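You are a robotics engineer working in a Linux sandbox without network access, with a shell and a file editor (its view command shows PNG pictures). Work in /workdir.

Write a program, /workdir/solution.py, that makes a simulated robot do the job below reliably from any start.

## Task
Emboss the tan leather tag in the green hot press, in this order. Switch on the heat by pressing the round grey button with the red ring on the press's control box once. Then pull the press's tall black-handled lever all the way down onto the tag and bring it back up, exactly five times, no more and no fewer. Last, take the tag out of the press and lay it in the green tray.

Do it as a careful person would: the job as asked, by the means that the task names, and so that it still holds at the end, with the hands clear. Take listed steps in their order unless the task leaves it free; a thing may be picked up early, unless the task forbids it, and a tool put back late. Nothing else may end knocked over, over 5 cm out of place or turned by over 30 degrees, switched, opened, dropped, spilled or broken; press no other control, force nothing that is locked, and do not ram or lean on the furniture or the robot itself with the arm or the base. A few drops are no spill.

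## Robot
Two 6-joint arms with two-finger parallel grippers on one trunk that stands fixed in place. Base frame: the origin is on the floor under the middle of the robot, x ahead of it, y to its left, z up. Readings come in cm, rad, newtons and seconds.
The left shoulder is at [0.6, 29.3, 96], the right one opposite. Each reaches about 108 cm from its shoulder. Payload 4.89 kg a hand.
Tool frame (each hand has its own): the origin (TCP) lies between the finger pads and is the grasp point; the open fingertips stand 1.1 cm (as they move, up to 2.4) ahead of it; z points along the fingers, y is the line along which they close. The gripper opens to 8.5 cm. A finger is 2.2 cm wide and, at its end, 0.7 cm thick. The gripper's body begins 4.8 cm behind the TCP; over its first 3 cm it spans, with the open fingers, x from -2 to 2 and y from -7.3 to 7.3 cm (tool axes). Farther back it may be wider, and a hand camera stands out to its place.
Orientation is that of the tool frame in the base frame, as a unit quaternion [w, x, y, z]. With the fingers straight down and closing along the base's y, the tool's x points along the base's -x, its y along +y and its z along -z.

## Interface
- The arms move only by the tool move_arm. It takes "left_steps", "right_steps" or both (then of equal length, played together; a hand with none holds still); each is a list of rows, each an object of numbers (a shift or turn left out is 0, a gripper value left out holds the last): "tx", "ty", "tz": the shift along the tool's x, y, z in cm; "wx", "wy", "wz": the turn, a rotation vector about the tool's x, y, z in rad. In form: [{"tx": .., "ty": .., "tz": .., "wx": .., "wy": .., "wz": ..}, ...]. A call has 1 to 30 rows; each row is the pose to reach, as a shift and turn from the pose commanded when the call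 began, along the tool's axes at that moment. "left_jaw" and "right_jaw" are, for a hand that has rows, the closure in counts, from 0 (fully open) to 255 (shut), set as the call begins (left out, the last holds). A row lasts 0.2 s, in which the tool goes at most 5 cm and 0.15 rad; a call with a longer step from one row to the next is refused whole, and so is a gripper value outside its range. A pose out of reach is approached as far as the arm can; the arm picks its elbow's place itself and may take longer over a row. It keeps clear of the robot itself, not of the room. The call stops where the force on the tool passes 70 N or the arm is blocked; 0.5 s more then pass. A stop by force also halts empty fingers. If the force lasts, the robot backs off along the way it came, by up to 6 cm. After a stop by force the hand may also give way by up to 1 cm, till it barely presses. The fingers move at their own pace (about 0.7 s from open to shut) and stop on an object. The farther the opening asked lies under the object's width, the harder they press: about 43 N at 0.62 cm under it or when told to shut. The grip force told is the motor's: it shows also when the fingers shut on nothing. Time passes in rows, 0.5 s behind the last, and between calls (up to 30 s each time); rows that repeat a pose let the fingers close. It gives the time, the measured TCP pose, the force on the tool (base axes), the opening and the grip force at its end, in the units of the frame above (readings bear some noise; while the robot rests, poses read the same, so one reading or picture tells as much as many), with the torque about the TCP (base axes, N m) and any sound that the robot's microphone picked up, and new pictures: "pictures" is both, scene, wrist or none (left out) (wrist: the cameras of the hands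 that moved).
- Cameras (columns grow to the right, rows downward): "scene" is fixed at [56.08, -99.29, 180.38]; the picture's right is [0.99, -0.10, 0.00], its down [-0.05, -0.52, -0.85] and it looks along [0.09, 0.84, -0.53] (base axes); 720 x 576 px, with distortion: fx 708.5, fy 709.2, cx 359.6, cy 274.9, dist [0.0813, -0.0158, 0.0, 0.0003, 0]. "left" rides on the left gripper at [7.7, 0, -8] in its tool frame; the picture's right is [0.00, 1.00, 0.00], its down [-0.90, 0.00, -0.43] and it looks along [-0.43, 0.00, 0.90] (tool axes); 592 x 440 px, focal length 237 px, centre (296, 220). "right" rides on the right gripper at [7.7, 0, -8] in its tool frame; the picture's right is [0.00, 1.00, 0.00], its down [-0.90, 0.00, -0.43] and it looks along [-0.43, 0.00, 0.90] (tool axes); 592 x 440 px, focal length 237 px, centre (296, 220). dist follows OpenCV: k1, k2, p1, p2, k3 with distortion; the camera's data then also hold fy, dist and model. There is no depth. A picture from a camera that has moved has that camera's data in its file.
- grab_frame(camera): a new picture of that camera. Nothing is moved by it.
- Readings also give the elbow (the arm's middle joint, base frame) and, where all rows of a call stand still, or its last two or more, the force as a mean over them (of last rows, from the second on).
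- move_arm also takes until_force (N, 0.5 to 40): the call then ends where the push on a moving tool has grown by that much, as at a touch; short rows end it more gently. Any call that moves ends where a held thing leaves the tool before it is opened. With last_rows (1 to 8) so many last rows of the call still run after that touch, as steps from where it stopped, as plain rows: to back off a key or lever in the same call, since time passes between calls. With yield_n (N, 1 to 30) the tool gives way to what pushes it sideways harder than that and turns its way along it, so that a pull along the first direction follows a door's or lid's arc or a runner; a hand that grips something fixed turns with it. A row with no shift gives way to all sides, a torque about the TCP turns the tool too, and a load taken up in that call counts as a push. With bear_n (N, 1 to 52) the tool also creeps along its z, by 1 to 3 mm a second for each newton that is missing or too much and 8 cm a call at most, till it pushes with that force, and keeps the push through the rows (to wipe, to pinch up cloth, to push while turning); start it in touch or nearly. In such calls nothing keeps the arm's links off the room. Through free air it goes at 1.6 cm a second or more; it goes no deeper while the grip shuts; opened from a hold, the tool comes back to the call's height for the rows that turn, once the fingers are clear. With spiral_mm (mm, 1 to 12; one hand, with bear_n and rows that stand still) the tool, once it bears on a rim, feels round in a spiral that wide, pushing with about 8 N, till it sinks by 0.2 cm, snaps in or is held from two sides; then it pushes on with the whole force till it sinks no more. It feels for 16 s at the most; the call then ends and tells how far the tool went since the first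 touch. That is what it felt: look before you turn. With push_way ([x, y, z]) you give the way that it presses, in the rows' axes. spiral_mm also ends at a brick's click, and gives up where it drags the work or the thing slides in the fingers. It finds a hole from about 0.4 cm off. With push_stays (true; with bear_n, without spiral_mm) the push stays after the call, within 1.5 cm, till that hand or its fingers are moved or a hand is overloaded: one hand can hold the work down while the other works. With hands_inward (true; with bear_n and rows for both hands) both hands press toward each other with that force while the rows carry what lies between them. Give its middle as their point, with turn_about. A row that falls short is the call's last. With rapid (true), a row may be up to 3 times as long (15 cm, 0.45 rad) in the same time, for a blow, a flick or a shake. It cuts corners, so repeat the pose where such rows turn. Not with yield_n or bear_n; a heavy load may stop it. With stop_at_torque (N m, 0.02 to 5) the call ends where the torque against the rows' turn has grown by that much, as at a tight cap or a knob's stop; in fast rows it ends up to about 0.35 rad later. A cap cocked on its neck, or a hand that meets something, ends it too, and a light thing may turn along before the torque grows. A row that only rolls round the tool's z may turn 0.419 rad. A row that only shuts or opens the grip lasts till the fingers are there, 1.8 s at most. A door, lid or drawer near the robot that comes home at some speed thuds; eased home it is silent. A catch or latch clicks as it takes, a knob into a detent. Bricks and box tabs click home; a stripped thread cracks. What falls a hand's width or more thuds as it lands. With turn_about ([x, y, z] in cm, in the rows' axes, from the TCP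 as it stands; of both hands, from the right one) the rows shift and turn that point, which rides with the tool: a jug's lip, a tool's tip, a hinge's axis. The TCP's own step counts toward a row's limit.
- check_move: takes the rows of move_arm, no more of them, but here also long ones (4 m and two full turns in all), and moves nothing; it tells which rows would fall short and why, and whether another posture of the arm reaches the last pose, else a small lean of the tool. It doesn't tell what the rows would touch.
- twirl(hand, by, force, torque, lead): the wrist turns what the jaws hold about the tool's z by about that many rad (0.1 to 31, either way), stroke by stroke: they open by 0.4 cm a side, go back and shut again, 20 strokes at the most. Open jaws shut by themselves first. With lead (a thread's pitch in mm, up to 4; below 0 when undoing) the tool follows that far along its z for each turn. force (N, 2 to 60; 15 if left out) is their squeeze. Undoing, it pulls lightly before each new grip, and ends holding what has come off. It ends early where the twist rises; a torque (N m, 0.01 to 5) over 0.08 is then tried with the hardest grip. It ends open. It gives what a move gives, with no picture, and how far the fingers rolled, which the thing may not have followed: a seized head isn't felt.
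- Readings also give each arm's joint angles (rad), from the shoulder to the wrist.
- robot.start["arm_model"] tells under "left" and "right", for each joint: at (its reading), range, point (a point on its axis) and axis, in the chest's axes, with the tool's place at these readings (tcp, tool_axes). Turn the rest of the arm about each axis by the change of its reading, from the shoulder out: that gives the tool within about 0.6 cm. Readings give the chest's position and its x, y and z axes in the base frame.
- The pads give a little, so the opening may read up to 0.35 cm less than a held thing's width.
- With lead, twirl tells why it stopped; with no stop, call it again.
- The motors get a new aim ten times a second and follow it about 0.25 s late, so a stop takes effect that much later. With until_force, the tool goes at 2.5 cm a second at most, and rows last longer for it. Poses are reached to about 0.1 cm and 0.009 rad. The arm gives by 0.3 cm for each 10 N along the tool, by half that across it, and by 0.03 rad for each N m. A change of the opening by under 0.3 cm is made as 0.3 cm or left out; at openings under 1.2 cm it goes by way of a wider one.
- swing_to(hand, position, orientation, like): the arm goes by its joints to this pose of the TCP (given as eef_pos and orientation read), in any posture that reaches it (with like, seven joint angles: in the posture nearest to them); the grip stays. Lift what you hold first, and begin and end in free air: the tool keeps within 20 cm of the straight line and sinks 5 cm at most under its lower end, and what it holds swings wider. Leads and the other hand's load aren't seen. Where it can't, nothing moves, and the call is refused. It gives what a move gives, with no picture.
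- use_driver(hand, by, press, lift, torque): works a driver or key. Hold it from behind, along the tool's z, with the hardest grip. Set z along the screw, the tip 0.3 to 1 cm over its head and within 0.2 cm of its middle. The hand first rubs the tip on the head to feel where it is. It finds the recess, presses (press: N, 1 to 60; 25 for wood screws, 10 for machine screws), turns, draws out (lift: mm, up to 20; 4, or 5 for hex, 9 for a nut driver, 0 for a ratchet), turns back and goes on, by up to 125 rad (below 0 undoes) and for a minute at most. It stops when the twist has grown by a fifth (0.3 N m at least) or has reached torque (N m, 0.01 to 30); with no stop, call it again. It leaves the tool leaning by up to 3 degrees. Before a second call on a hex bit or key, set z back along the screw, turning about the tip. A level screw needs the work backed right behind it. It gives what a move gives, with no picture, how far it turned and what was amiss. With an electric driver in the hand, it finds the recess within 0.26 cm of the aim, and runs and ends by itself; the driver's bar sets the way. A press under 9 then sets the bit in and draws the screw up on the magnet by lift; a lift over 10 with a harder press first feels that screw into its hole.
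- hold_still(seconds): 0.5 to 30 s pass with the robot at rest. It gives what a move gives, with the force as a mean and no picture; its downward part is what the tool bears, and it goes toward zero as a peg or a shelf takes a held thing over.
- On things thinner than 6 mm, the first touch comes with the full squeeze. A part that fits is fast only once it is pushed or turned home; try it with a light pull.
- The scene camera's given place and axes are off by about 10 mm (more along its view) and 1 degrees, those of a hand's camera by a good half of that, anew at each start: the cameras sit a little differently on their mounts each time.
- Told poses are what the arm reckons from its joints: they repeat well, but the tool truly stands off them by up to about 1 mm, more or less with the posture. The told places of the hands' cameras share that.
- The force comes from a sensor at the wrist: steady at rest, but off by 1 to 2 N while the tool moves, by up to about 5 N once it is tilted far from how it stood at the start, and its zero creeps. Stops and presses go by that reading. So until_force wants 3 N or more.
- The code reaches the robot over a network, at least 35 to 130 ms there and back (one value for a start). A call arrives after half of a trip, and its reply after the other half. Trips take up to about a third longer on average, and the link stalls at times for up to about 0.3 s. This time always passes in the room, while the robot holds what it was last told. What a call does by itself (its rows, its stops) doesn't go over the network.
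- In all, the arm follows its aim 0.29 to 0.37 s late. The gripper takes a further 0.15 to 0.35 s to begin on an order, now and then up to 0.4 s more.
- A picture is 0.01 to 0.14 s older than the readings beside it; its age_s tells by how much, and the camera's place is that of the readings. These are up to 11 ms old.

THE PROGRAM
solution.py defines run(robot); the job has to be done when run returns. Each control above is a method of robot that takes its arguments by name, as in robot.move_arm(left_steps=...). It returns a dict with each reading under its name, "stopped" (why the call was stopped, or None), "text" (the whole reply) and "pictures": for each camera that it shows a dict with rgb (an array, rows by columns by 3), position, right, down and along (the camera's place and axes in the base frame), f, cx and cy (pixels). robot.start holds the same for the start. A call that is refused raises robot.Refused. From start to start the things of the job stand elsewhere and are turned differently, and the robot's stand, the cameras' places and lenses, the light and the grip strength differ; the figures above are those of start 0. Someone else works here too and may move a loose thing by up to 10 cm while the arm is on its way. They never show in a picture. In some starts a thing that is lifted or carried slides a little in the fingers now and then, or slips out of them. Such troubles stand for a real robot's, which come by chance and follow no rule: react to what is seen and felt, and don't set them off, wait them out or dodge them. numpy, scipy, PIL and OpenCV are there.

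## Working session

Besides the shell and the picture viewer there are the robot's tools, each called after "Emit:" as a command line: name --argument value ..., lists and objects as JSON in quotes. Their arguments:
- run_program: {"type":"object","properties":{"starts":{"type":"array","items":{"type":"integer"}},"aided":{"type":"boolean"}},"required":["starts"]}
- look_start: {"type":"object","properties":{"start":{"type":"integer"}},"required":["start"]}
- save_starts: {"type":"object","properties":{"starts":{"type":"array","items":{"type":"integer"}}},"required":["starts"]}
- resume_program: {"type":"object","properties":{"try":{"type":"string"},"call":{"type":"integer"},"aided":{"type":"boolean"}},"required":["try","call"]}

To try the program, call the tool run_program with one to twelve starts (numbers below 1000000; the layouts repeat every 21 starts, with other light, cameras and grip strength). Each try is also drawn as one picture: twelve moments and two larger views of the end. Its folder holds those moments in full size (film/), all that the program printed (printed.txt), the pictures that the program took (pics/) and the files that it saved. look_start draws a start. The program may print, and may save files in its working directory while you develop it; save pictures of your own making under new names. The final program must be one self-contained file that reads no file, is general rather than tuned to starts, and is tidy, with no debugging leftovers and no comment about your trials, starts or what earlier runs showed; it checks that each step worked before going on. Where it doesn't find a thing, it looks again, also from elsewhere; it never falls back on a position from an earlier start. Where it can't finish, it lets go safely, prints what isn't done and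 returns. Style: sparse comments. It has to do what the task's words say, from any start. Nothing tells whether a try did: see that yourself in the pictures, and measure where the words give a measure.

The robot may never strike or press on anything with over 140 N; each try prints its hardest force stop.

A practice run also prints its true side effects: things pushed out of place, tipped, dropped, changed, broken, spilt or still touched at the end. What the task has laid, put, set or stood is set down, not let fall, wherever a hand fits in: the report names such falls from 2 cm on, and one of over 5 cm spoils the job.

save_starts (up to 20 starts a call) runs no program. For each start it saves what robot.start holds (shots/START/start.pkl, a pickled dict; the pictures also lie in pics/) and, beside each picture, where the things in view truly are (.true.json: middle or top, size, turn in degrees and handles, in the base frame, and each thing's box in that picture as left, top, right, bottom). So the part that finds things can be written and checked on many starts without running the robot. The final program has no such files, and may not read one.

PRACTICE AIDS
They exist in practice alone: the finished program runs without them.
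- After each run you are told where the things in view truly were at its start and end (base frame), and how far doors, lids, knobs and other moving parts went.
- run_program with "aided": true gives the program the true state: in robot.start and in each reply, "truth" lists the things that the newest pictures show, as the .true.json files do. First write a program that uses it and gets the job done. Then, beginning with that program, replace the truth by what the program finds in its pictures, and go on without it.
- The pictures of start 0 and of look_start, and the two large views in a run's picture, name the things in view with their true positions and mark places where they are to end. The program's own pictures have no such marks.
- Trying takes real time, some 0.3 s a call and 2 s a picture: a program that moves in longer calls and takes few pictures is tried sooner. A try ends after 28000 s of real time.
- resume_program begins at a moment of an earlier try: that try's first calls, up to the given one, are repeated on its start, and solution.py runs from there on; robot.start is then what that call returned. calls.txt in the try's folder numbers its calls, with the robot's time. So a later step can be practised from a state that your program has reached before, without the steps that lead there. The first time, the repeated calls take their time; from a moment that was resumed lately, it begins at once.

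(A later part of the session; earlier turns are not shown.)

View /workdir/dev/m_scene0.png

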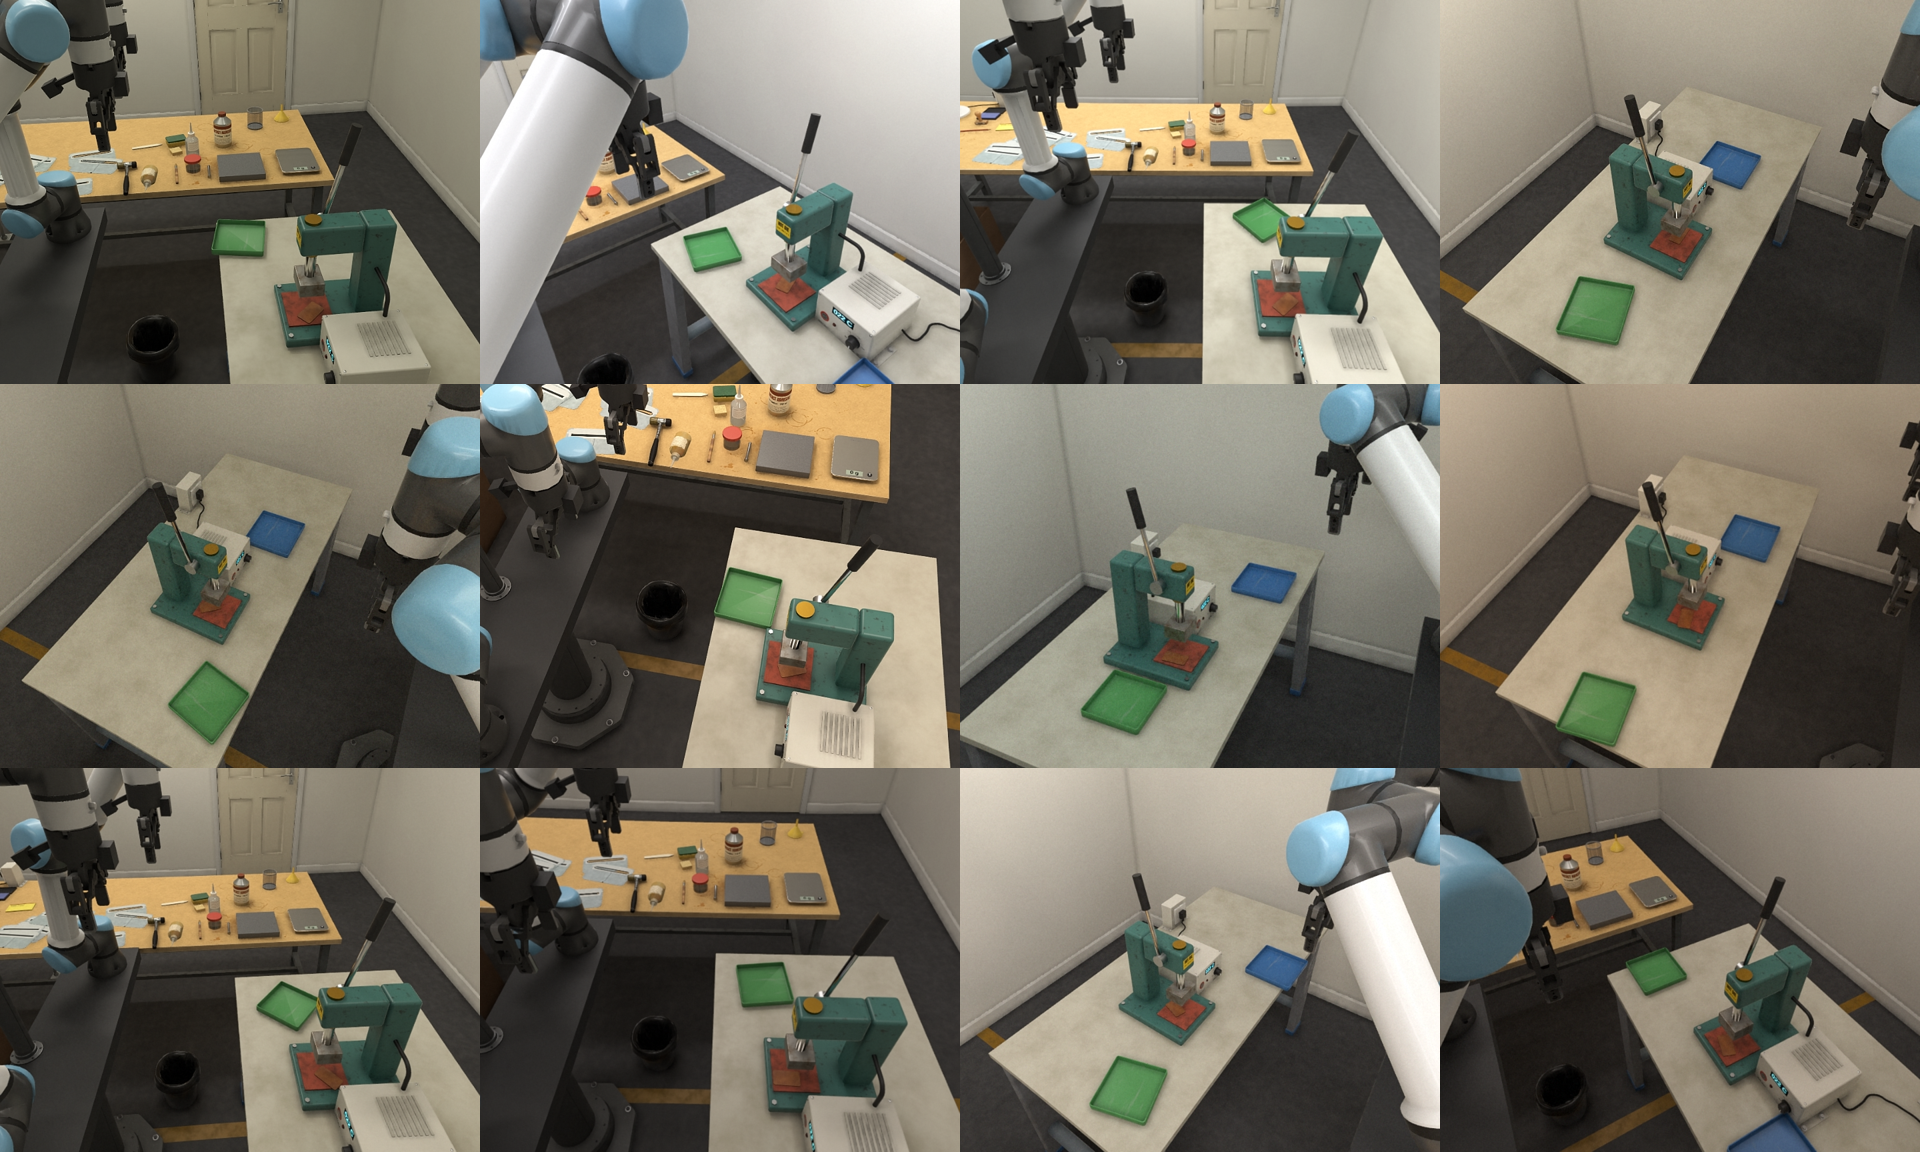

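View /workdir/dev/m_scene1.png

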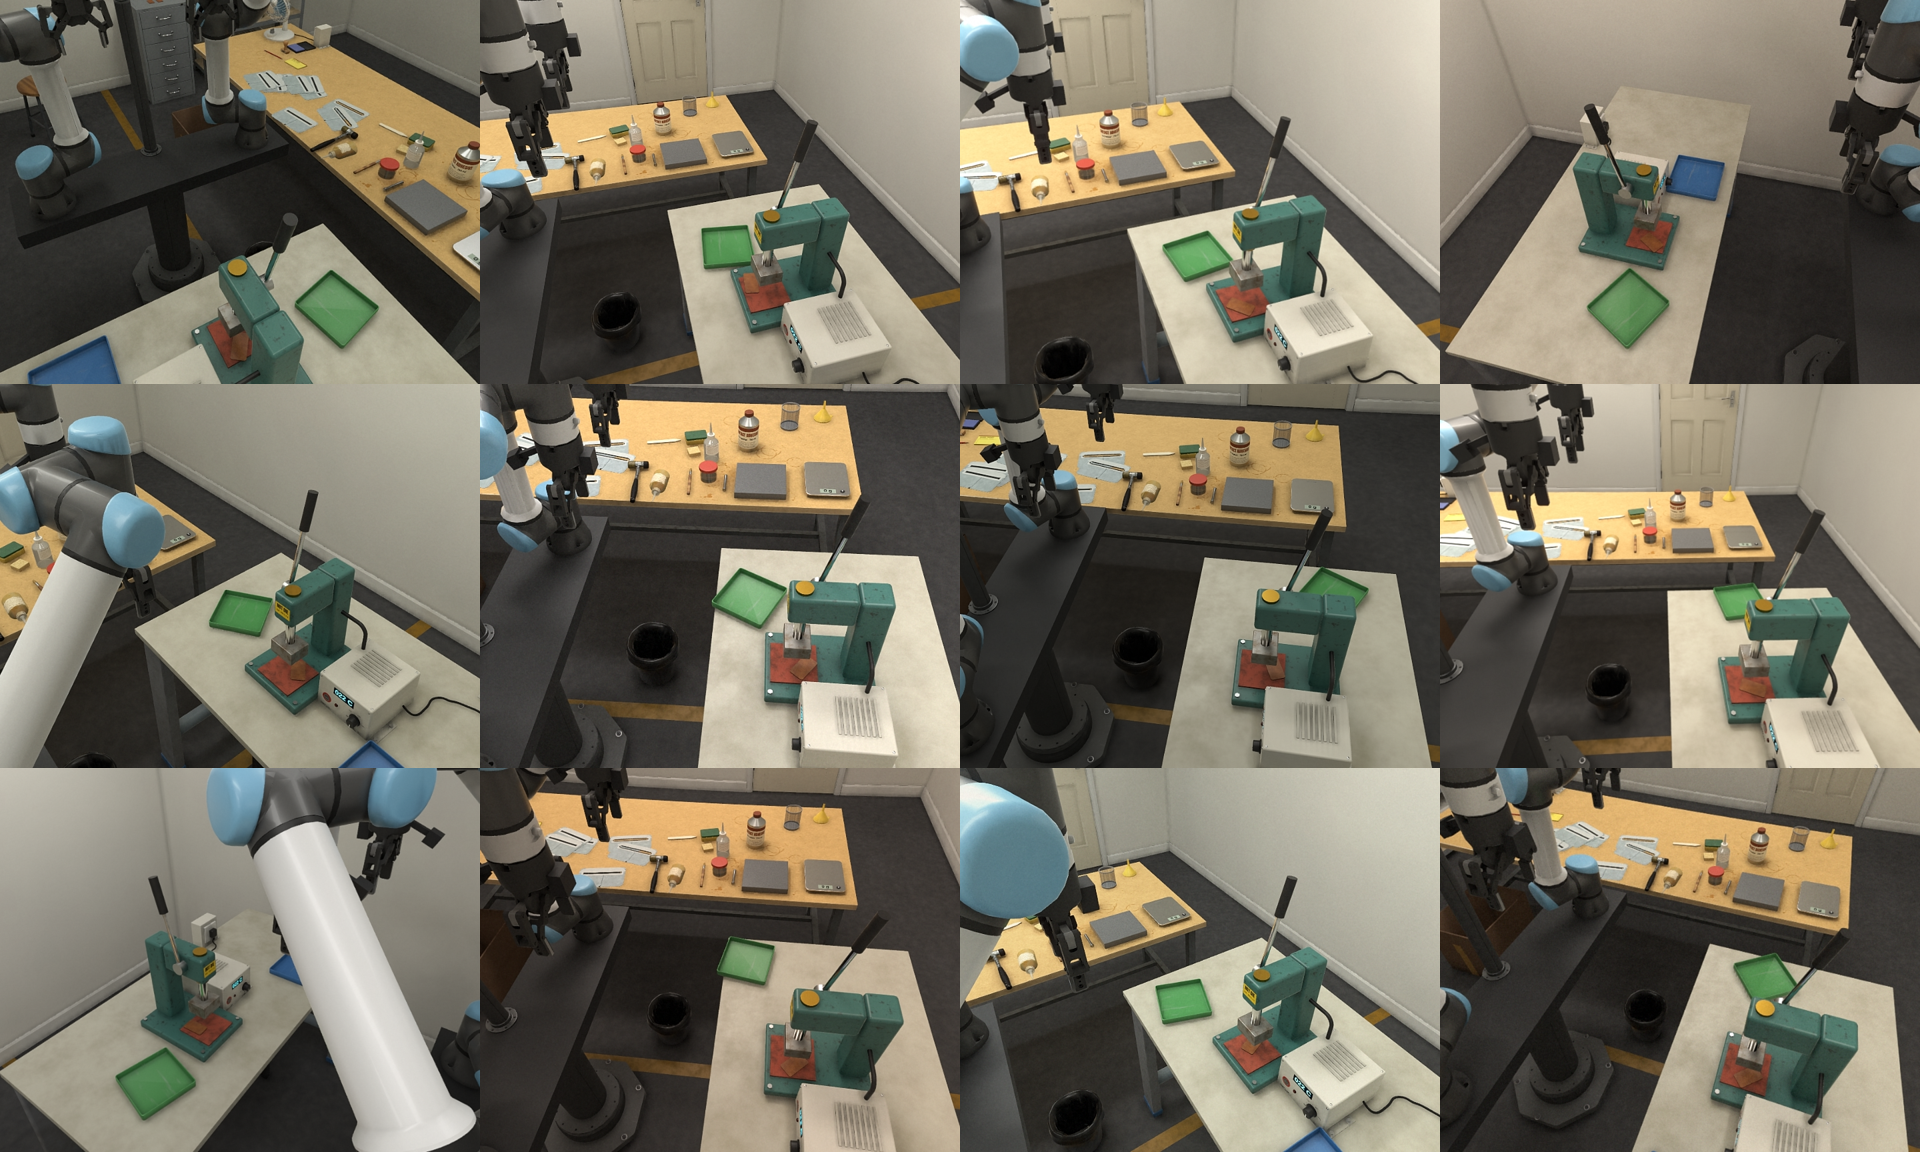

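```bash
cd /workdir; cat > dev/tab.py <<'E'
import json,pickle,numpy as np
for s in range(40):
    T={}
    for c in ['scene','left','right']:
        for t in json.load(open(f'shots/{s}/pics/000_{c}.true.json'))['things']: T[t['name']]=t
    sw=T.get('heat switch of the press');lv=T.get('press lever');tg=T.get('tan leather tag');tr=T.get('tray for finished tags')
    print(s,'sw',sw and (sw['centre'],sw['axis']),'piv',lv and (lv['pivot'],lv['axis'],lv['handles']),'| tag',tg and (tg['centre'],tg['size'],tg['yaw'],tg['tilt']),'| tray',tr and (tr['top'],tr['size'],tr['yaw']), [k for k in T if k not in('heat switch of the press','press lever','tan leather tag','tray for finished tags')])
for s in range(40):
    d=pickle.load(open(f'shots/{s}/start.pkl','rb'))
    print(s,d['left_eef_pos'],d['right_eef_pos'],d['chest position'],d['pictures']['scene']['position'],d['pictures']['scene']['f'],d['pictures']['left']['f'],d['pictures']['left']['rgb'].shape, d['pictures']['left'].get('dist'),d['left_orientation'])
E
python3 dev/tab.py
```

```text
0 sw ([83.0, -16.5, 79.0], [1.0, 0.0, 0.0]) piv ([86.0, 3.0, 104.5], [0.0, -1.0, 0.0], [[91.3, 3.0, 127.4]]) | tag ([82.5, -4.4, 78.3], [7.6, 4.4, 0.3], -138.0, 0) | tray ([65.9, 35.7, 74.8], [16.4, 16.4], -10.0) []
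1 sw ([83.0, -21.5, 79.0], [1.0, 0.0, 0.0]) piv ([86.0, -2.0, 104.5], [0.0, -1.0, 0.0], [[91.3, -2.0, 127.4]]) | tag ([83.3, -5.5, 78.3], [7.6, 4.4, 0.3], -158.0, 0) | tray ([74.7, 25.0, 74.8], [16.4, 16.4], -108.0) []
2 sw ([83.0, -21.5, 79.0], [1.0, 0.0, 0.0]) piv ([86.0, -2.0, 104.5], [0.0, -1.0, 0.0], [[91.3, -2.0, 127.4]]) | tag ([83.0, -9.5, 78.3], [7.6, 4.4, 0.3], -138.0, 0) | tray ([82.0, 31.1, 74.8], [16.4, 16.4], 126.0) []
3 sw ([83.0, -26.5, 79.0], [1.0, 0.0, 0.0]) piv ([86.0, -7.0, 104.5], [0.0, -1.0, 0.0], [[91.3, -7.0, 127.4]]) | tag ([82.4, -14.4, 78.3], [7.6, 4.4, 0.3], 91.0, 0) | tray ([90.8, 19.7, 74.8], [16.4, 16.4], 108.0) []
4 sw None piv ([86.0, -2.0, 104.5], [0.0, -1.0, 0.0], [[91.3, -2.0, 127.4]]) | tag ([84.5, -6.2, 78.3], [7.6, 4.4, 0.3], -140.0, 0) | tray ([68.7, 22.4, 74.8], [16.4, 16.4], 79.0) []
5 sw None piv ([86.0, -2.0, 104.5], [0.0, -1.0, 0.0], [[91.3, -2.0, 127.4]]) | tag ([82.9, -8.1, 78.3], [7.6, 4.4, 0.3], 23.0, 0) | tray ([67.2, 14.2, 74.8], [16.4, 16.4], 85.0) []
6 sw ([83.0, -21.5, 79.0], [1.0, 0.0, 0.0]) piv ([86.0, -2.0, 104.5], [0.0, -1.0, 0.0], [[91.3, -2.0, 127.4]]) | tag ([82.5, -3.7, 78.3], [7.6, 4.4, 0.3], -176.0, 0) | tray ([88.6, 15.5, 74.8], [16.4, 16.4], -179.0) []
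7 sw None piv ([86.0, -2.0, 104.5], [0.0, -1.0, 0.0], [[91.3, -2.0, 127.4]]) | tag ([82.9, -3.5, 78.3], [7.6, 4.4, 0.3], 103.0, 0) | tray ([94.3, 34.3, 74.8], [16.4, 16.4], 99.0) []
8 sw ([83.0, -26.5, 79.0], [1.0, 0.0, 0.0]) piv ([86.0, -7.0, 104.5], [0.0, -1.0, 0.0], [[91.3, -7.0, 127.4]]) | tag ([83.2, -15.1, 78.3], [7.6, 4.4, 0.3], 130.0, 0) | tray ([77.5, 18.5, 74.8], [16.4, 16.4], -41.0) []
9 sw ([83.0, -21.5, 79.0], [1.0, 0.0, 0.0]) piv ([86.0, -2.0, 104.5], [0.0, -1.0, 0.0], [[91.3, -2.0, 127.4]]) | tag ([79.5, -9.8, 78.3], [7.6, 4.4, 0.3], 178.0, 0) | tray ([75.5, 26.6, 74.8], [16.4, 16.4], 96.0) []
10 sw ([83.0, -16.5, 79.0], [1.0, 0.0, 0.0]) piv ([86.0, 3.0, 104.5], [0.0, -1.0, 0.0], [[91.3, 3.0, 127.4]]) | tag ([84.5, -1.4, 78.3], [7.6, 4.4, 0.3], 161.0, 0) | tray ([77.2, 30.9, 74.8], [16.4, 16.4], -163.0) []
11 sw ([83.0, -21.5, 79.0], [1.0, 0.0, 0.0]) piv ([86.0, -2.0, 104.5], [0.0, -1.0, 0.0], [[91.3, -2.0, 127.4]]) | tag ([79.6, -7.4, 78.3], [7.6, 4.4, 0.3], 71.0, 0) | tray ([75.4, 34.6, 74.8], [16.4, 16.4], -89.0) []
12 sw None piv ([86.0, -2.0, 104.5], [0.0, -1.0, 0.0], [[91.3, -2.0, 127.4]]) | tag ([85.1, -8.1, 78.3], [7.6, 4.4, 0.3], 144.0, 0) | tray ([87.5, 23.9, 74.8], [16.4, 16.4], -77.0) []
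13 sw ([83.0, -21.5, 79.0], [1.0, 0.0, 0.0]) piv ([86.0, -2.0, 104.5], [0.0, -1.0, 0.0], [[91.3, -2.0, 127.4]]) | tag ([78.8, -3.6, 78.3], [7.6, 4.4, 0.3], -102.0, 0) | tray ([76.2, 15.8, 74.8], [16.4, 16.4], 171.0) []
14 sw ([83.0, -26.5, 79.0], [1.0, 0.0, 0.0]) piv ([86.0, -7.0, 104.5], [0.0, -1.0, 0.0], [[91.3, -7.0, 127.4]]) | tag ([79.9, -14.3, 78.3], [7.6, 4.4, 0.3], -47.0, 0) | tray ([76.6, 14.0, 74.8], [16.4, 16.4], 8.0) []
15 sw None piv ([86.0, -2.0, 104.5], [0.0, -1.0, 0.0], [[91.3, -2.0, 127.4]]) | tag ([80.2, -3.7, 78.3], [7.6, 4.4, 0.3], 148.0, 0) | tray ([80.7, 18.5, 74.8], [16.4, 16.4], 153.0) []
16 sw ([83.0, -26.5, 79.0], [1.0, 0.0, 0.0]) piv ([86.0, -7.0, 104.5], [0.0, -1.0, 0.0], [[91.3, -7.0, 127.4]]) | tag ([84.3, -13.9, 78.3], [7.6, 4.4, 0.3], -136.0, 0) | tray ([89.8, 19.0, 74.8], [16.4, 16.4], 123.0) []
17 sw None piv ([86.0, 3.0, 104.5], [0.0, -1.0, 0.0], [[91.3, 3.0, 127.4]]) | tag ([84.7, -3.4, 78.3], [7.6, 4.4, 0.3], -129.0, 0) | tray ([68.9, 23.7, 74.8], [16.4, 16.4], -28.0) []
18 sw None piv ([86.0, -7.0, 104.5], [0.0, -1.0, 0.0], [[91.3, -7.0, 127.4]]) | tag ([85.4, -11.3, 78.3], [7.6, 4.4, 0.3], -69.0, 0) | tray ([103.4, 23.2, 74.8], [16.4, 16.4], 150.0) []
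19 sw ([83.0, -21.5, 79.0], [1.0, 0.0, 0.0]) piv ([86.0, -2.0, 104.5], [0.0, -1.0, 0.0], [[91.3, -2.0, 127.4]]) | tag ([82.7, -8.9, 78.3], [7.6, 4.4, 0.3], 156.0, 0) | tray ([87.4, 33.4, 74.8], [16.4, 16.4], 9.0) []
20 sw ([83.0, -26.5, 79.0], [1.0, 0.0, 0.0]) piv ([86.0, -7.0, 104.5], [0.0, -1.0, 0.0], [[91.3, -7.0, 127.4]]) | tag ([84.6, -9.2, 78.3], [7.6, 4.4, 0.3], 2.0, 0) | tray ([81.3, 13.1, 74.8], [16.4, 16.4], -105.0) []
21 sw ([83.0, -16.5, 79.0], [1.0, 0.0, 0.0]) piv ([86.0, 3.0, 104.5], [0.0, -1.0, 0.0], [[91.3, 3.0, 127.4]]) | tag ([82.5, -4.4, 78.3], [7.6, 4.4, 0.3], -138.0, 0) | tray ([65.9, 35.7, 74.8], [16.4, 16.4], -10.0) []
22 sw ([83.0, -21.5, 79.0], [1.0, 0.0, 0.0]) piv ([86.0, -2.0, 104.5], [0.0, -1.0, 0.0], [[91.3, -2.0, 127.4]]) | tag ([83.3, -5.5, 78.3], [7.6, 4.4, 0.3], -158.0, 0) | tray ([74.7, 25.0, 74.8], [16.4, 16.4], -108.0) []
23 sw None piv ([86.0, -2.0, 104.5], [0.0, -1.0, 0.0], [[91.3, -2.0, 127.4]]) | tag ([83.0, -9.5, 78.3], [7.6, 4.4, 0.3], -138.0, 0) | tray ([82.0, 31.1, 74.8], [16.4, 16.4], 126.0) []
24 sw ([83.0, -26.5, 79.0], [1.0, 0.0, 0.0]) piv ([86.0, -7.0, 104.5], [0.0, -1.0, 0.0], [[91.3, -7.0, 127.4]]) | tag ([82.4, -14.4, 78.3], [7.6, 4.4, 0.3], 91.0, 0) | tray ([90.8, 19.7, 74.8], [16.4, 16.4], 108.0) []
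25 sw ([83.0, -21.5, 79.0], [1.0, 0.0, 0.0]) piv ([86.0, -2.0, 104.5], [0.0, -1.0, 0.0], [[91.3, -2.0, 127.4]]) | tag ([84.5, -6.2, 78.3], [7.6, 4.4, 0.3], -140.0, 0) | tray ([68.7, 22.4, 74.8], [16.4, 16.4], 79.0) []
26 sw None piv ([86.0, -2.0, 104.5], [0.0, -1.0, 0.0], [[91.3, -2.0, 127.4]]) | tag ([82.9, -8.1, 78.3], [7.6, 4.4, 0.3], 23.0, 0) | tray ([67.2, 14.2, 74.8], [16.4, 16.4], 85.0) []
27 sw ([83.0, -21.5, 79.0], [1.0, 0.0, 0.0]) piv ([86.0, -2.0, 104.5], [0.0, -1.0, 0.0], [[91.3, -2.0, 127.4]]) | tag ([82.5, -3.7, 78.3], [7.6, 4.4, 0.3], -176.0, 0) | tray ([88.6, 15.5, 74.8], [16.4, 16.4], -179.0) []
28 sw ([83.0, -21.5, 79.0], [1.0, 0.0, 0.0]) piv ([86.0, -2.0, 104.5], [0.0, -1.0, 0.0], [[91.3, -2.0, 127.4]]) | tag ([82.9, -3.5, 78.3], [7.6, 4.4, 0.3], 103.0, 0) | tray ([94.3, 34.3, 74.8], [16.4, 16.4], 99.0) []
29 sw ([83.0, -26.5, 79.0], [1.0, 0.0, 0.0]) piv ([86.0, -7.0, 104.5], [0.0, -1.0, 0.0], [[91.3, -7.0, 127.4]]) | tag ([83.2, -15.1, 78.3], [7.6, 4.4, 0.3], 130.0, 0) | tray ([77.5, 18.5, 74.8], [16.4, 16.4], -41.0) []
30 sw ([83.0, -21.5, 79.0], [1.0, 0.0, 0.0]) piv ([86.0, -2.0, 104.5], [0.0, -1.0, 0.0], [[91.3, -2.0, 127.4]]) | tag ([79.5, -9.8, 78.3], [7.6, 4.4, 0.3], 178.0, 0) | tray ([75.5, 26.6, 74.8], [16.4, 16.4], 96.0) []
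31 sw ([83.0, -16.5, 79.0], [1.0, 0.0, 0.0]) piv ([86.0, 3.0, 104.5], [0.0, -1.0, 0.0], [[91.3, 3.0, 127.4]]) | tag ([84.5, -1.4, 78.3], [7.6, 4.4, 0.3], 161.0, 0) | tray ([77.2, 30.9, 74.8], [16.4, 16.4], -163.0) []
32 sw ([83.0, -21.5, 79.0], [1.0, 0.0, 0.0]) piv ([86.0, -2.0, 104.5], [0.0, -1.0, 0.0], [[91.3, -2.0, 127.4]]) | tag ([79.6, -7.4, 78.3], [7.6, 4.4, 0.3], 71.0, 0) | tray ([75.4, 34.6, 74.8], [16.4, 16.4], -89.0) []
33 sw None piv ([86.0, -2.0, 104.5], [0.0, -1.0, 0.0], [[91.3, -2.0, 127.4]]) | tag ([85.1, -8.1, 78.3], [7.6, 4.4, 0.3], 144.0, 0) | tray ([87.5, 23.9, 74.8], [16.4, 16.4], -77.0) []
34 sw None piv ([86.0, -2.0, 104.5], [0.0, -1.0, 0.0], [[91.3, -2.0, 127.4]]) | tag ([78.8, -3.6, 78.3], [7.6, 4.4, 0.3], -102.0, 0) | tray ([76.2, 15.8, 74.8], [16.4, 16.4], 171.0) []
35 sw None piv ([86.0, -7.0, 104.5], [0.0, -1.0, 0.0], [[91.3, -7.0, 127.4]]) | tag ([79.9, -14.3, 78.3], [7.6, 4.4, 0.3], -47.0, 0) | tray ([76.6, 14.0, 74.8], [16.4, 16.4], 8.0) []
36 sw ([83.0, -21.5, 79.0], [1.0, 0.0, 0.0]) piv ([86.0, -2.0, 104.5], [0.0, -1.0, 0.0], [[91.3, -2.0, 127.4]]) | tag ([80.2, -3.7, 78.3], [7.6, 4.4, 0.3], 148.0, 0) | tray ([80.7, 18.5, 74.8], [16.4, 16.4], 153.0) []
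37 sw ([83.0, -26.5, 79.0], [1.0, 0.0, 0.0]) piv ([86.0, -7.0, 104.5], [0.0, -1.0, 0.0], [[91.3, -7.0, 127.4]]) | tag ([84.3, -13.9, 78.3], [7.6, 4.4, 0.3], -136.0, 0) | tray ([89.8, 19.0, 74.8], [16.4, 16.4], 123.0) []
38 sw ([83.0, -16.5, 79.0], [1.0, 0.0, 0.0]) piv ([86.0, 3.0, 104.5], [0.0, -1.0, 0.0], [[91.3, 3.0, 127.4]]) | tag ([84.7, -3.4, 78.3], [7.6, 4.4, 0.3], -129.0, 0) | tray ([68.9, 23.7, 74.8], [16.4, 16.4], -28.0) []
39 sw ([83.0, -26.5, 79.0], [1.0, 0.0, 0.0]) piv ([86.0, -7.0, 104.5], [0.0, -1.0, 0.0], [[91.3, -7.0, 127.4]]) | tag ([85.4, -11.3, 78.3], [7.6, 4.4, 0.3], -69.0, 0) | tray ([103.4, 23.2, 74.8], [16.4, 16.4], 150.0) []
0 [35.92, 14.65, 141.1] [36.67, -12.75, 141.06] [0.0, 0.01, 95.99] [ 56.08 -99.29 180.38] 708.5 236.6 (440, 592, 3) None [0.0, 0.0, 1.0, 0.0]
1 [37.62, 9.32, 141.07] [35.22, -16.23, 141.05] [0.0, 0.01, 95.99] [ 19.84 -62.78 168.38] 556.4 236.6 (440, 592, 3) None [0.0, 0.0, 1.0, 0.0]
2 [36.07, 14.31, 141.09] [34.04, -18.77, 145.2] [-0.01, -0.02, 96.01] [ 58.74 -74.79 172.13] 527.9 236.6 (440, 592, 3) None [0.0, 0.0, 1.0, 0.0]
3 [36.51, 13.2, 144.23] [33.16, -20.17, 141.08] [-0.01, -0.0, 96.01] [ 39.64  64.37 192.21] 645.6 236.6 (440, 592, 3) None [0.0, 0.0, 1.0, 0.0]
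4 [35.73, 15.04, 141.09] [35.98, -14.57, 141.02] [0.0, 0.0, 96.0] [ 39.13  54.23 192.17] 568.0 236.6 (440, 592, 3) None [0.0, 0.0, 1.0, -0.001]
5 [37.72, 8.92, 141.07] [33.83, -19.02, 141.06] [0.01, -0.0, 96.0] [ 71.88 -73.56 217.02] 788.6 236.6 (440, 592, 3) None [0.001, 0.0, 1.0, 0.0]
6 [36.92, 11.99, 141.04] [35.86, -14.97, 141.06] [0.02, 0.0, 96.0] [ 22.43 105.77 185.91] 788.6 236.6 (440, 592, 3) None [0.0, 0.0, 1.0, 0.001]
7 [35.38, 15.87, 141.04] [35.98, -14.58, 141.05] [0.0, -0.01, 96.01] [ 47.27  71.78 198.2 ] 639.6 236.6 (440, 592, 3) None [0.0, 0.0, 1.0, 0.0]
8 [38.22, 6.73, 141.03] [31.89, -22.04, 141.09] [0.01, 0.01, 96.0] [ 53.41 -79.85 172.78] 542.2 236.6 (440, 592, 3) None [-0.001, 0.0, 1.0, 0.0]
9 [37.38, 10.47, 141.07] [33.2, -20.15, 141.12] [0.02, 0.0, 96.0] [ 60.89 -63.32 183.28] 576.2 236.6 (440, 592, 3) None [0.0, -0.001, 1.0, 0.0]
10 [37.04, 11.88, 141.04] [36.76, -12.53, 141.04] [-0.02, 0.01, 95.99] [ 23.57  72.   183.1 ] 569.7 236.6 (440, 592, 3) None [-0.001, -0.001, 1.0, 0.0]
11 [37.09, 11.45, 141.07] [34.71, -17.34, 143.48] [-0.01, 0.0, 95.99] [ 33.78 -57.2  181.98] 563.9 236.6 (440, 592, 3) None [0.0, 0.0, 1.0, 0.0]
12 [37.18, 11.33, 143.97] [32.87, -20.64, 145.24] [0.0, 0.01, 95.99] [129.06 -33.49 183.7 ] 586.5 236.6 (440, 592, 3) None [0.0, 0.0, 1.0, 0.002]
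13 [37.65, 9.35, 141.08] [35.79, -15.12, 141.08] [-0.01, 0.01, 95.98] [ 50.88 -72.24 174.06] 548.3 236.6 (440, 592, 3) None [0.0, 0.0, 1.0, -0.001]
14 [37.25, 10.68, 141.15] [33.69, -19.26, 141.08] [-0.0, 0.01, 96.0] [  32.56 -108.78  186.01] 761.4 236.6 (440, 592, 3) None [0.001, 0.001, 1.0, -0.001]
15 [36.14, 14.06, 141.05] [35.19, -16.38, 144.03] [0.01, 0.01, 96.0] [ 52.33  68.53 188.97] 587.2 236.6 (440, 592, 3) None [0.0, 0.001, 1.0, 0.001]
16 [36.41, 13.37, 141.0] [31.85, -22.15, 141.03] [0.01, -0.01, 95.99] [  2.68 -87.97 199.02] 788.6 236.6 (440, 592, 3) None [0.0, 0.001, 1.0, 0.0]
17 [36.7, 12.6, 141.07] [36.22, -13.85, 141.03] [-0.01, 0.0, 95.99] [ 67.86 -86.62 201.55] 784.6 236.6 (440, 592, 3) None [0.0, 0.0, 1.0, 0.0]
18 [37.66, 9.49, 141.04] [32.83, -20.69, 141.05] [-0.01, -0.0, 96.0] [  79.24 -105.88  206.95] 788.6 236.6 (440, 592, 3) None [0.0, 0.0, 1.0, 0.0]
19 [35.77, 15.02, 141.02] [34.85, -17.09, 141.05] [0.01, -0.01, 96.0] [ 56.14 -76.23 170.41] 529.3 236.6 (440, 592, 3) None [-0.002, -0.001, 1.0, 0.0]
20 [37.18, 10.99, 141.11] [34.69, -17.34, 141.07] [-0.0, 0.01, 96.02] [ 13.88  60.98 172.93] 577.2 236.6 (440, 592, 3) None [0.0, 0.0, 1.0, -0.001]
21 [35.33, 16.11, 141.08] [35.86, -14.8, 141.06] [-0.01, -0.0, 96.0] [ 65.71 -53.57 183.14] 565.2 236.6 (440, 592, 3) None [0.0, 0.0, 1.0, 0.0]
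22 [37.41, 10.41, 141.11] [34.49, -17.87, 141.02] [0.01, 0.01, 96.0] [ 28.9  -62.57 175.74] 563.8 236.6 (440, 592, 3) None [0.001, 0.0, 1.0, 0.0]
23 [36.4, 13.5, 144.19] [33.54, -19.53, 141.09] [-0.0, 0.01, 95.99] [ 78.66 -64.29 184.01] 557.1 236.6 (440, 592, 3) None [0.0, -0.001, 1.0, 0.002]
24 [37.33, 10.61, 141.1] [33.14, -20.24, 141.07] [-0.0, -0.01, 96.0] [  20.36 -109.1   182.97] 774.1 236.6 (440, 592, 3) None [0.001, 0.0, 1.0, 0.0]
25 [36.5, 13.14, 141.07] [35.8, -14.91, 141.06] [-0.02, -0.02, 96.01] [ 44.95 -63.1  177.56] 547.8 236.6 (440, 592, 3) None [0.0, 0.0, 1.0, 0.0]
26 [36.0, 14.52, 141.05] [32.48, -21.18, 141.07] [-0.0, -0.0, 96.02] [ 79.1  -82.1  209.28] 783.5 236.6 (440, 592, 3) None [0.0, 0.0, 1.0, 0.0]
27 [37.78, 8.94, 141.1] [33.01, -20.4, 143.71] [0.01, -0.0, 95.99] [ 29.21  80.43 163.57] 589.2 236.6 (440, 592, 3) None [0.001, -0.001, 1.0, 0.0]
28 [34.85, 17.02, 141.05] [36.55, -13.2, 141.07] [-0.02, 0.0, 96.0] [ 26.34  86.4  175.16] 605.4 236.6 (440, 592, 3) None [0.0, 0.0, 1.0, 0.0]
29 [38.21, 6.97, 141.04] [33.8, -19.02, 141.07] [-0.02, 0.01, 95.99] [  7.5  -67.9  161.88] 575.1 236.6 (440, 592, 3) None [-0.001, 0.0, 1.0, 0.0]
30 [36.75, 12.57, 143.26] [33.63, -19.28, 143.89] [0.0, 0.01, 96.02] [ 15.35  74.17 169.68] 542.1 236.6 (440, 592, 3) None [0.0, 0.0, 1.0, 0.0]
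31 [35.48, 15.76, 141.09] [36.48, -13.25, 141.04] [-0.0, -0.01, 96.0] [ 33.09  86.26 173.94] 545.9 236.6 (440, 592, 3) None [0.0, 0.0, 1.0, 0.0]
32 [34.81, 17.15, 141.07] [34.16, -18.36, 144.53] [-0.01, -0.0, 96.01] [ 36.4  -70.13 167.33] 526.7 236.6 (440, 592, 3) None [0.0, 0.0, 1.0, 0.0]
33 [36.32, 13.75, 141.06] [34.89, -16.94, 143.04] [-0.02, 0.01, 96.0] [ 69.57 -87.63 213.91] 788.6 236.6 (440, 592, 3) None [0.0, 0.0, 1.0, 0.0]
34 [36.95, 11.7, 141.06] [36.06, -14.3, 144.75] [0.0, 0.01, 96.0] [ 38.86  71.68 175.49] 554.5 236.6 (440, 592, 3) None [0.0, 0.001, 1.0, 0.0]
35 [37.16, 11.13, 144.09] [34.66, -17.48, 140.95] [0.01, 0.01, 96.01] [ 69.42 -60.58 190.97] 594.6 236.6 (440, 592, 3) None [0.0, 0.0, 1.0, 0.0]
36 [37.63, 9.66, 141.06] [35.44, -15.86, 141.09] [-0.02, -0.01, 95.99] [ 28.49  70.39 179.11] 586.2 236.6 (440, 592, 3) None [0.0, 0.0, 1.0, 0.0]
37 [37.62, 9.36, 140.99] [31.95, -22.09, 141.09] [0.0, -0.01, 96.0] [ -2.33 102.44 181.02] 788.6 236.6 (440, 592, 3) None [-0.002, 0.0, 1.0, 0.001]
38 [34.74, 17.3, 141.0] [35.73, -15.17, 141.02] [0.01, 0.02, 96.0] [ 62.   -49.07 189.36] 636.9 236.6 (440, 592, 3) None [-0.001, 0.0, 1.0, 0.0]
39 [37.31, 10.61, 141.05] [35.06, -16.6, 141.07] [-0.0, -0.0, 95.98] [ 16.03 -66.18 171.68] 578.3 236.6 (440, 592, 3) None [0.0, 0.0, 1.0, 0.0]
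```

View /workdir/dev/m_right0.png

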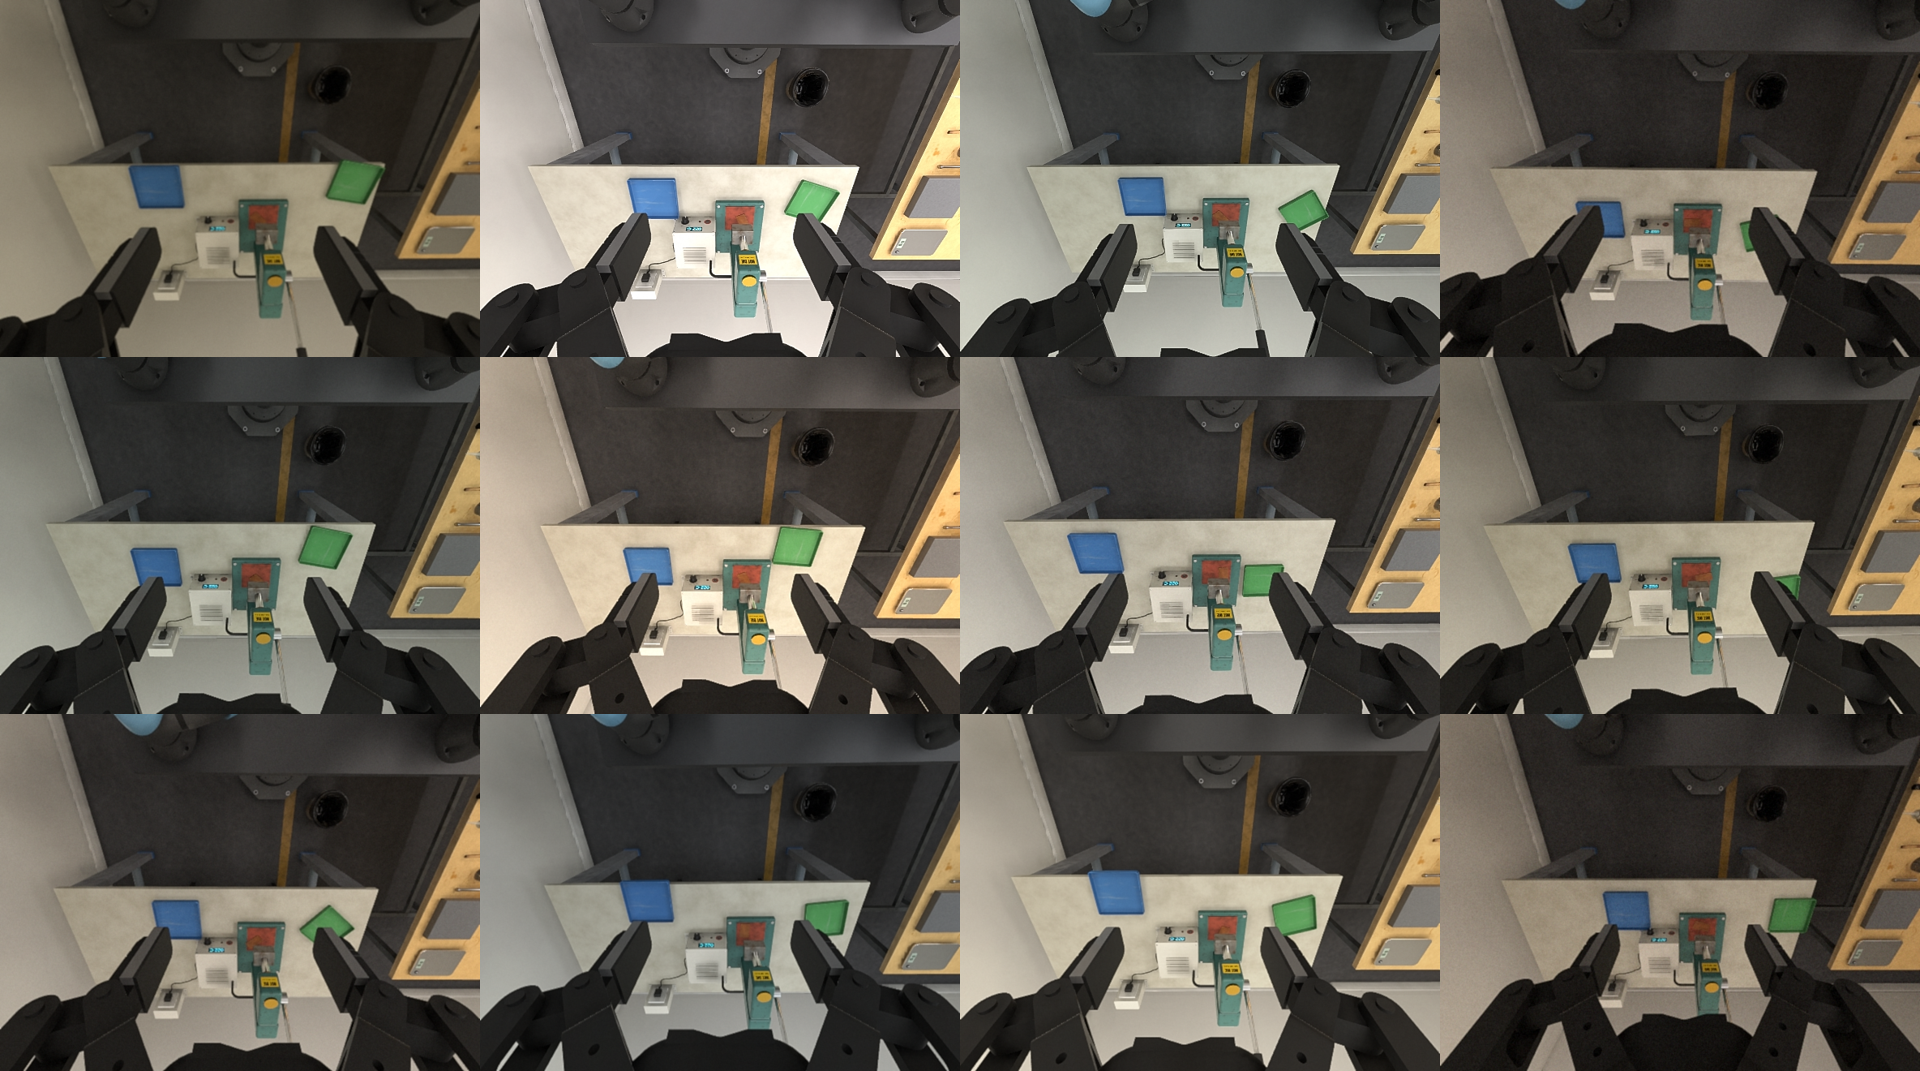

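```bash
cd /workdir; cat > dev/crop.py <<'E'
from PIL import Image
import pickle,json,numpy as np
W=Image.new('RGB',(1800,1200))
for i,s in enumerate([1,6,16,27,29,20]):
    d=pickle.load(open(f'/workdir/shots/{s}/start.pkl','rb'))
    p=d['pictures']['scene']
    T={t['name']:t for t in json.load(open(f'shots/{s}/pics/000_scene.true.json'))['things']}
    c=np.array(T['press lever']['pivot'])+[0,-8,-14]
    v=c-p['position'];z=v@p['along']
    u=p['cx']+p['f']*(v@p['right'])/z; w=p['cy']+p['f']*(v@p['down'])/z
    r=p['f']*28/z
    W.paste(Image.fromarray(p['rgb']).crop((int(u-r),int(w-r),int(u+r),int(w+r))).resize((600,600),Image.BICUBIC),((i%3)*600,(i//3)*600))
W.save('dev/crop.png')
for s in range(0,40,3):
    d=pickle.load(open(f'/workdir/shots/{s}/start.pkl','rb'))
    for h in ('left','right'):
        p=d['pictures'][h]; print(s,h,np.round(p['position']-d[h+'_eef_pos'],2),p['along'],p['f'])
E
python3 dev/crop.py
```

```text
0 left [-7.67  0.05  8.03] [ 0.4289  0.0013 -0.9033] 236.6
0 right [-7.7  -0.05  7.99] [ 4.285e-01  7.000e-04 -9.035e-01] 236.6
3 left [-7.64 -0.04  8.03] [ 4.300e-01  1.000e-04 -9.028e-01] 236.6
3 right [-7.91  0.03  7.91] [ 0.4299 -0.001  -0.9029] 236.6
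6 left [-7.65  0.    8.02] [ 0.4308  0.0015 -0.9024] 236.6
6 right [-7.75 -0.02  8.  ] [ 0.4308 -0.0021 -0.9025] 236.6
9 left [-7.67  0.03  8.03] [ 0.43    0.0014 -0.9028] 236.6
9 right [-7.7  -0.07  7.94] [ 0.4342  0.0015 -0.9008] 236.6
12 left [-7.68  0.01  8.04] [ 0.4298  0.0042 -0.9029] 236.6
12 right [-7.73 -0.04  7.98] [ 4.301e-01  3.000e-04 -9.028e-01] 236.6
15 left [-7.7  -0.05  8.03] [ 4.316e-01  3.000e-04 -9.020e-01] 236.6
15 right [-7.71  0.08  7.97] [ 4.338e-01  3.000e-04 -9.010e-01] 236.6
18 left [-7.66  0.01  8.02] [ 4.295e-01  9.000e-04 -9.030e-01] 236.6
18 right [-7.73 -0.05  7.99] [ 4.298e-01  8.000e-04 -9.030e-01] 236.6
21 left [-7.68  0.05  8.02] [ 4.298e-01 -1.000e-04 -9.030e-01] 236.6
21 right [-7.74 -0.06  7.98] [ 0.4298  0.     -0.9029] 236.6
24 left [-7.75  0.02  8.04] [ 4.313e-01  5.000e-04 -9.022e-01] 236.6
24 right [-7.66  0.01  8.  ] [ 4.318e-01 -6.000e-04 -9.019e-01] 236.6
27 left [-7.75  0.03  8.02] [ 4.302e-01  5.000e-04 -9.028e-01] 236.6
27 right [-7.66 -0.01  8.  ] [ 4.289e-01  7.000e-04 -9.034e-01] 236.6
30 left [-7.65  0.    8.02] [ 4.304e-01  6.000e-04 -9.026e-01] 236.6
30 right [-7.71 -0.02  7.99] [ 4.299e-01 -2.000e-04 -9.029e-01] 236.6
33 left [-7.71 -0.04  8.  ] [ 4.297e-01  9.000e-04 -9.030e-01] 236.6
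33 right [-7.67  0.02  8.  ] [ 0.4294  0.001  -0.9032] 236.6
36 left [-7.67  0.07  8.03] [ 4.291e-01 -6.000e-04 -9.033e-01] 236.6
36 right [-7.72 -0.07  7.97] [ 4.288e-01 -9.000e-04 -9.034e-01] 236.6
39 left [-7.74 -0.03  8.05] [ 4.276e-01  8.000e-04 -9.039e-01] 236.6
39 right [-7.66  0.01  7.98] [ 0.4281  0.0016 -0.9038] 236.6
```

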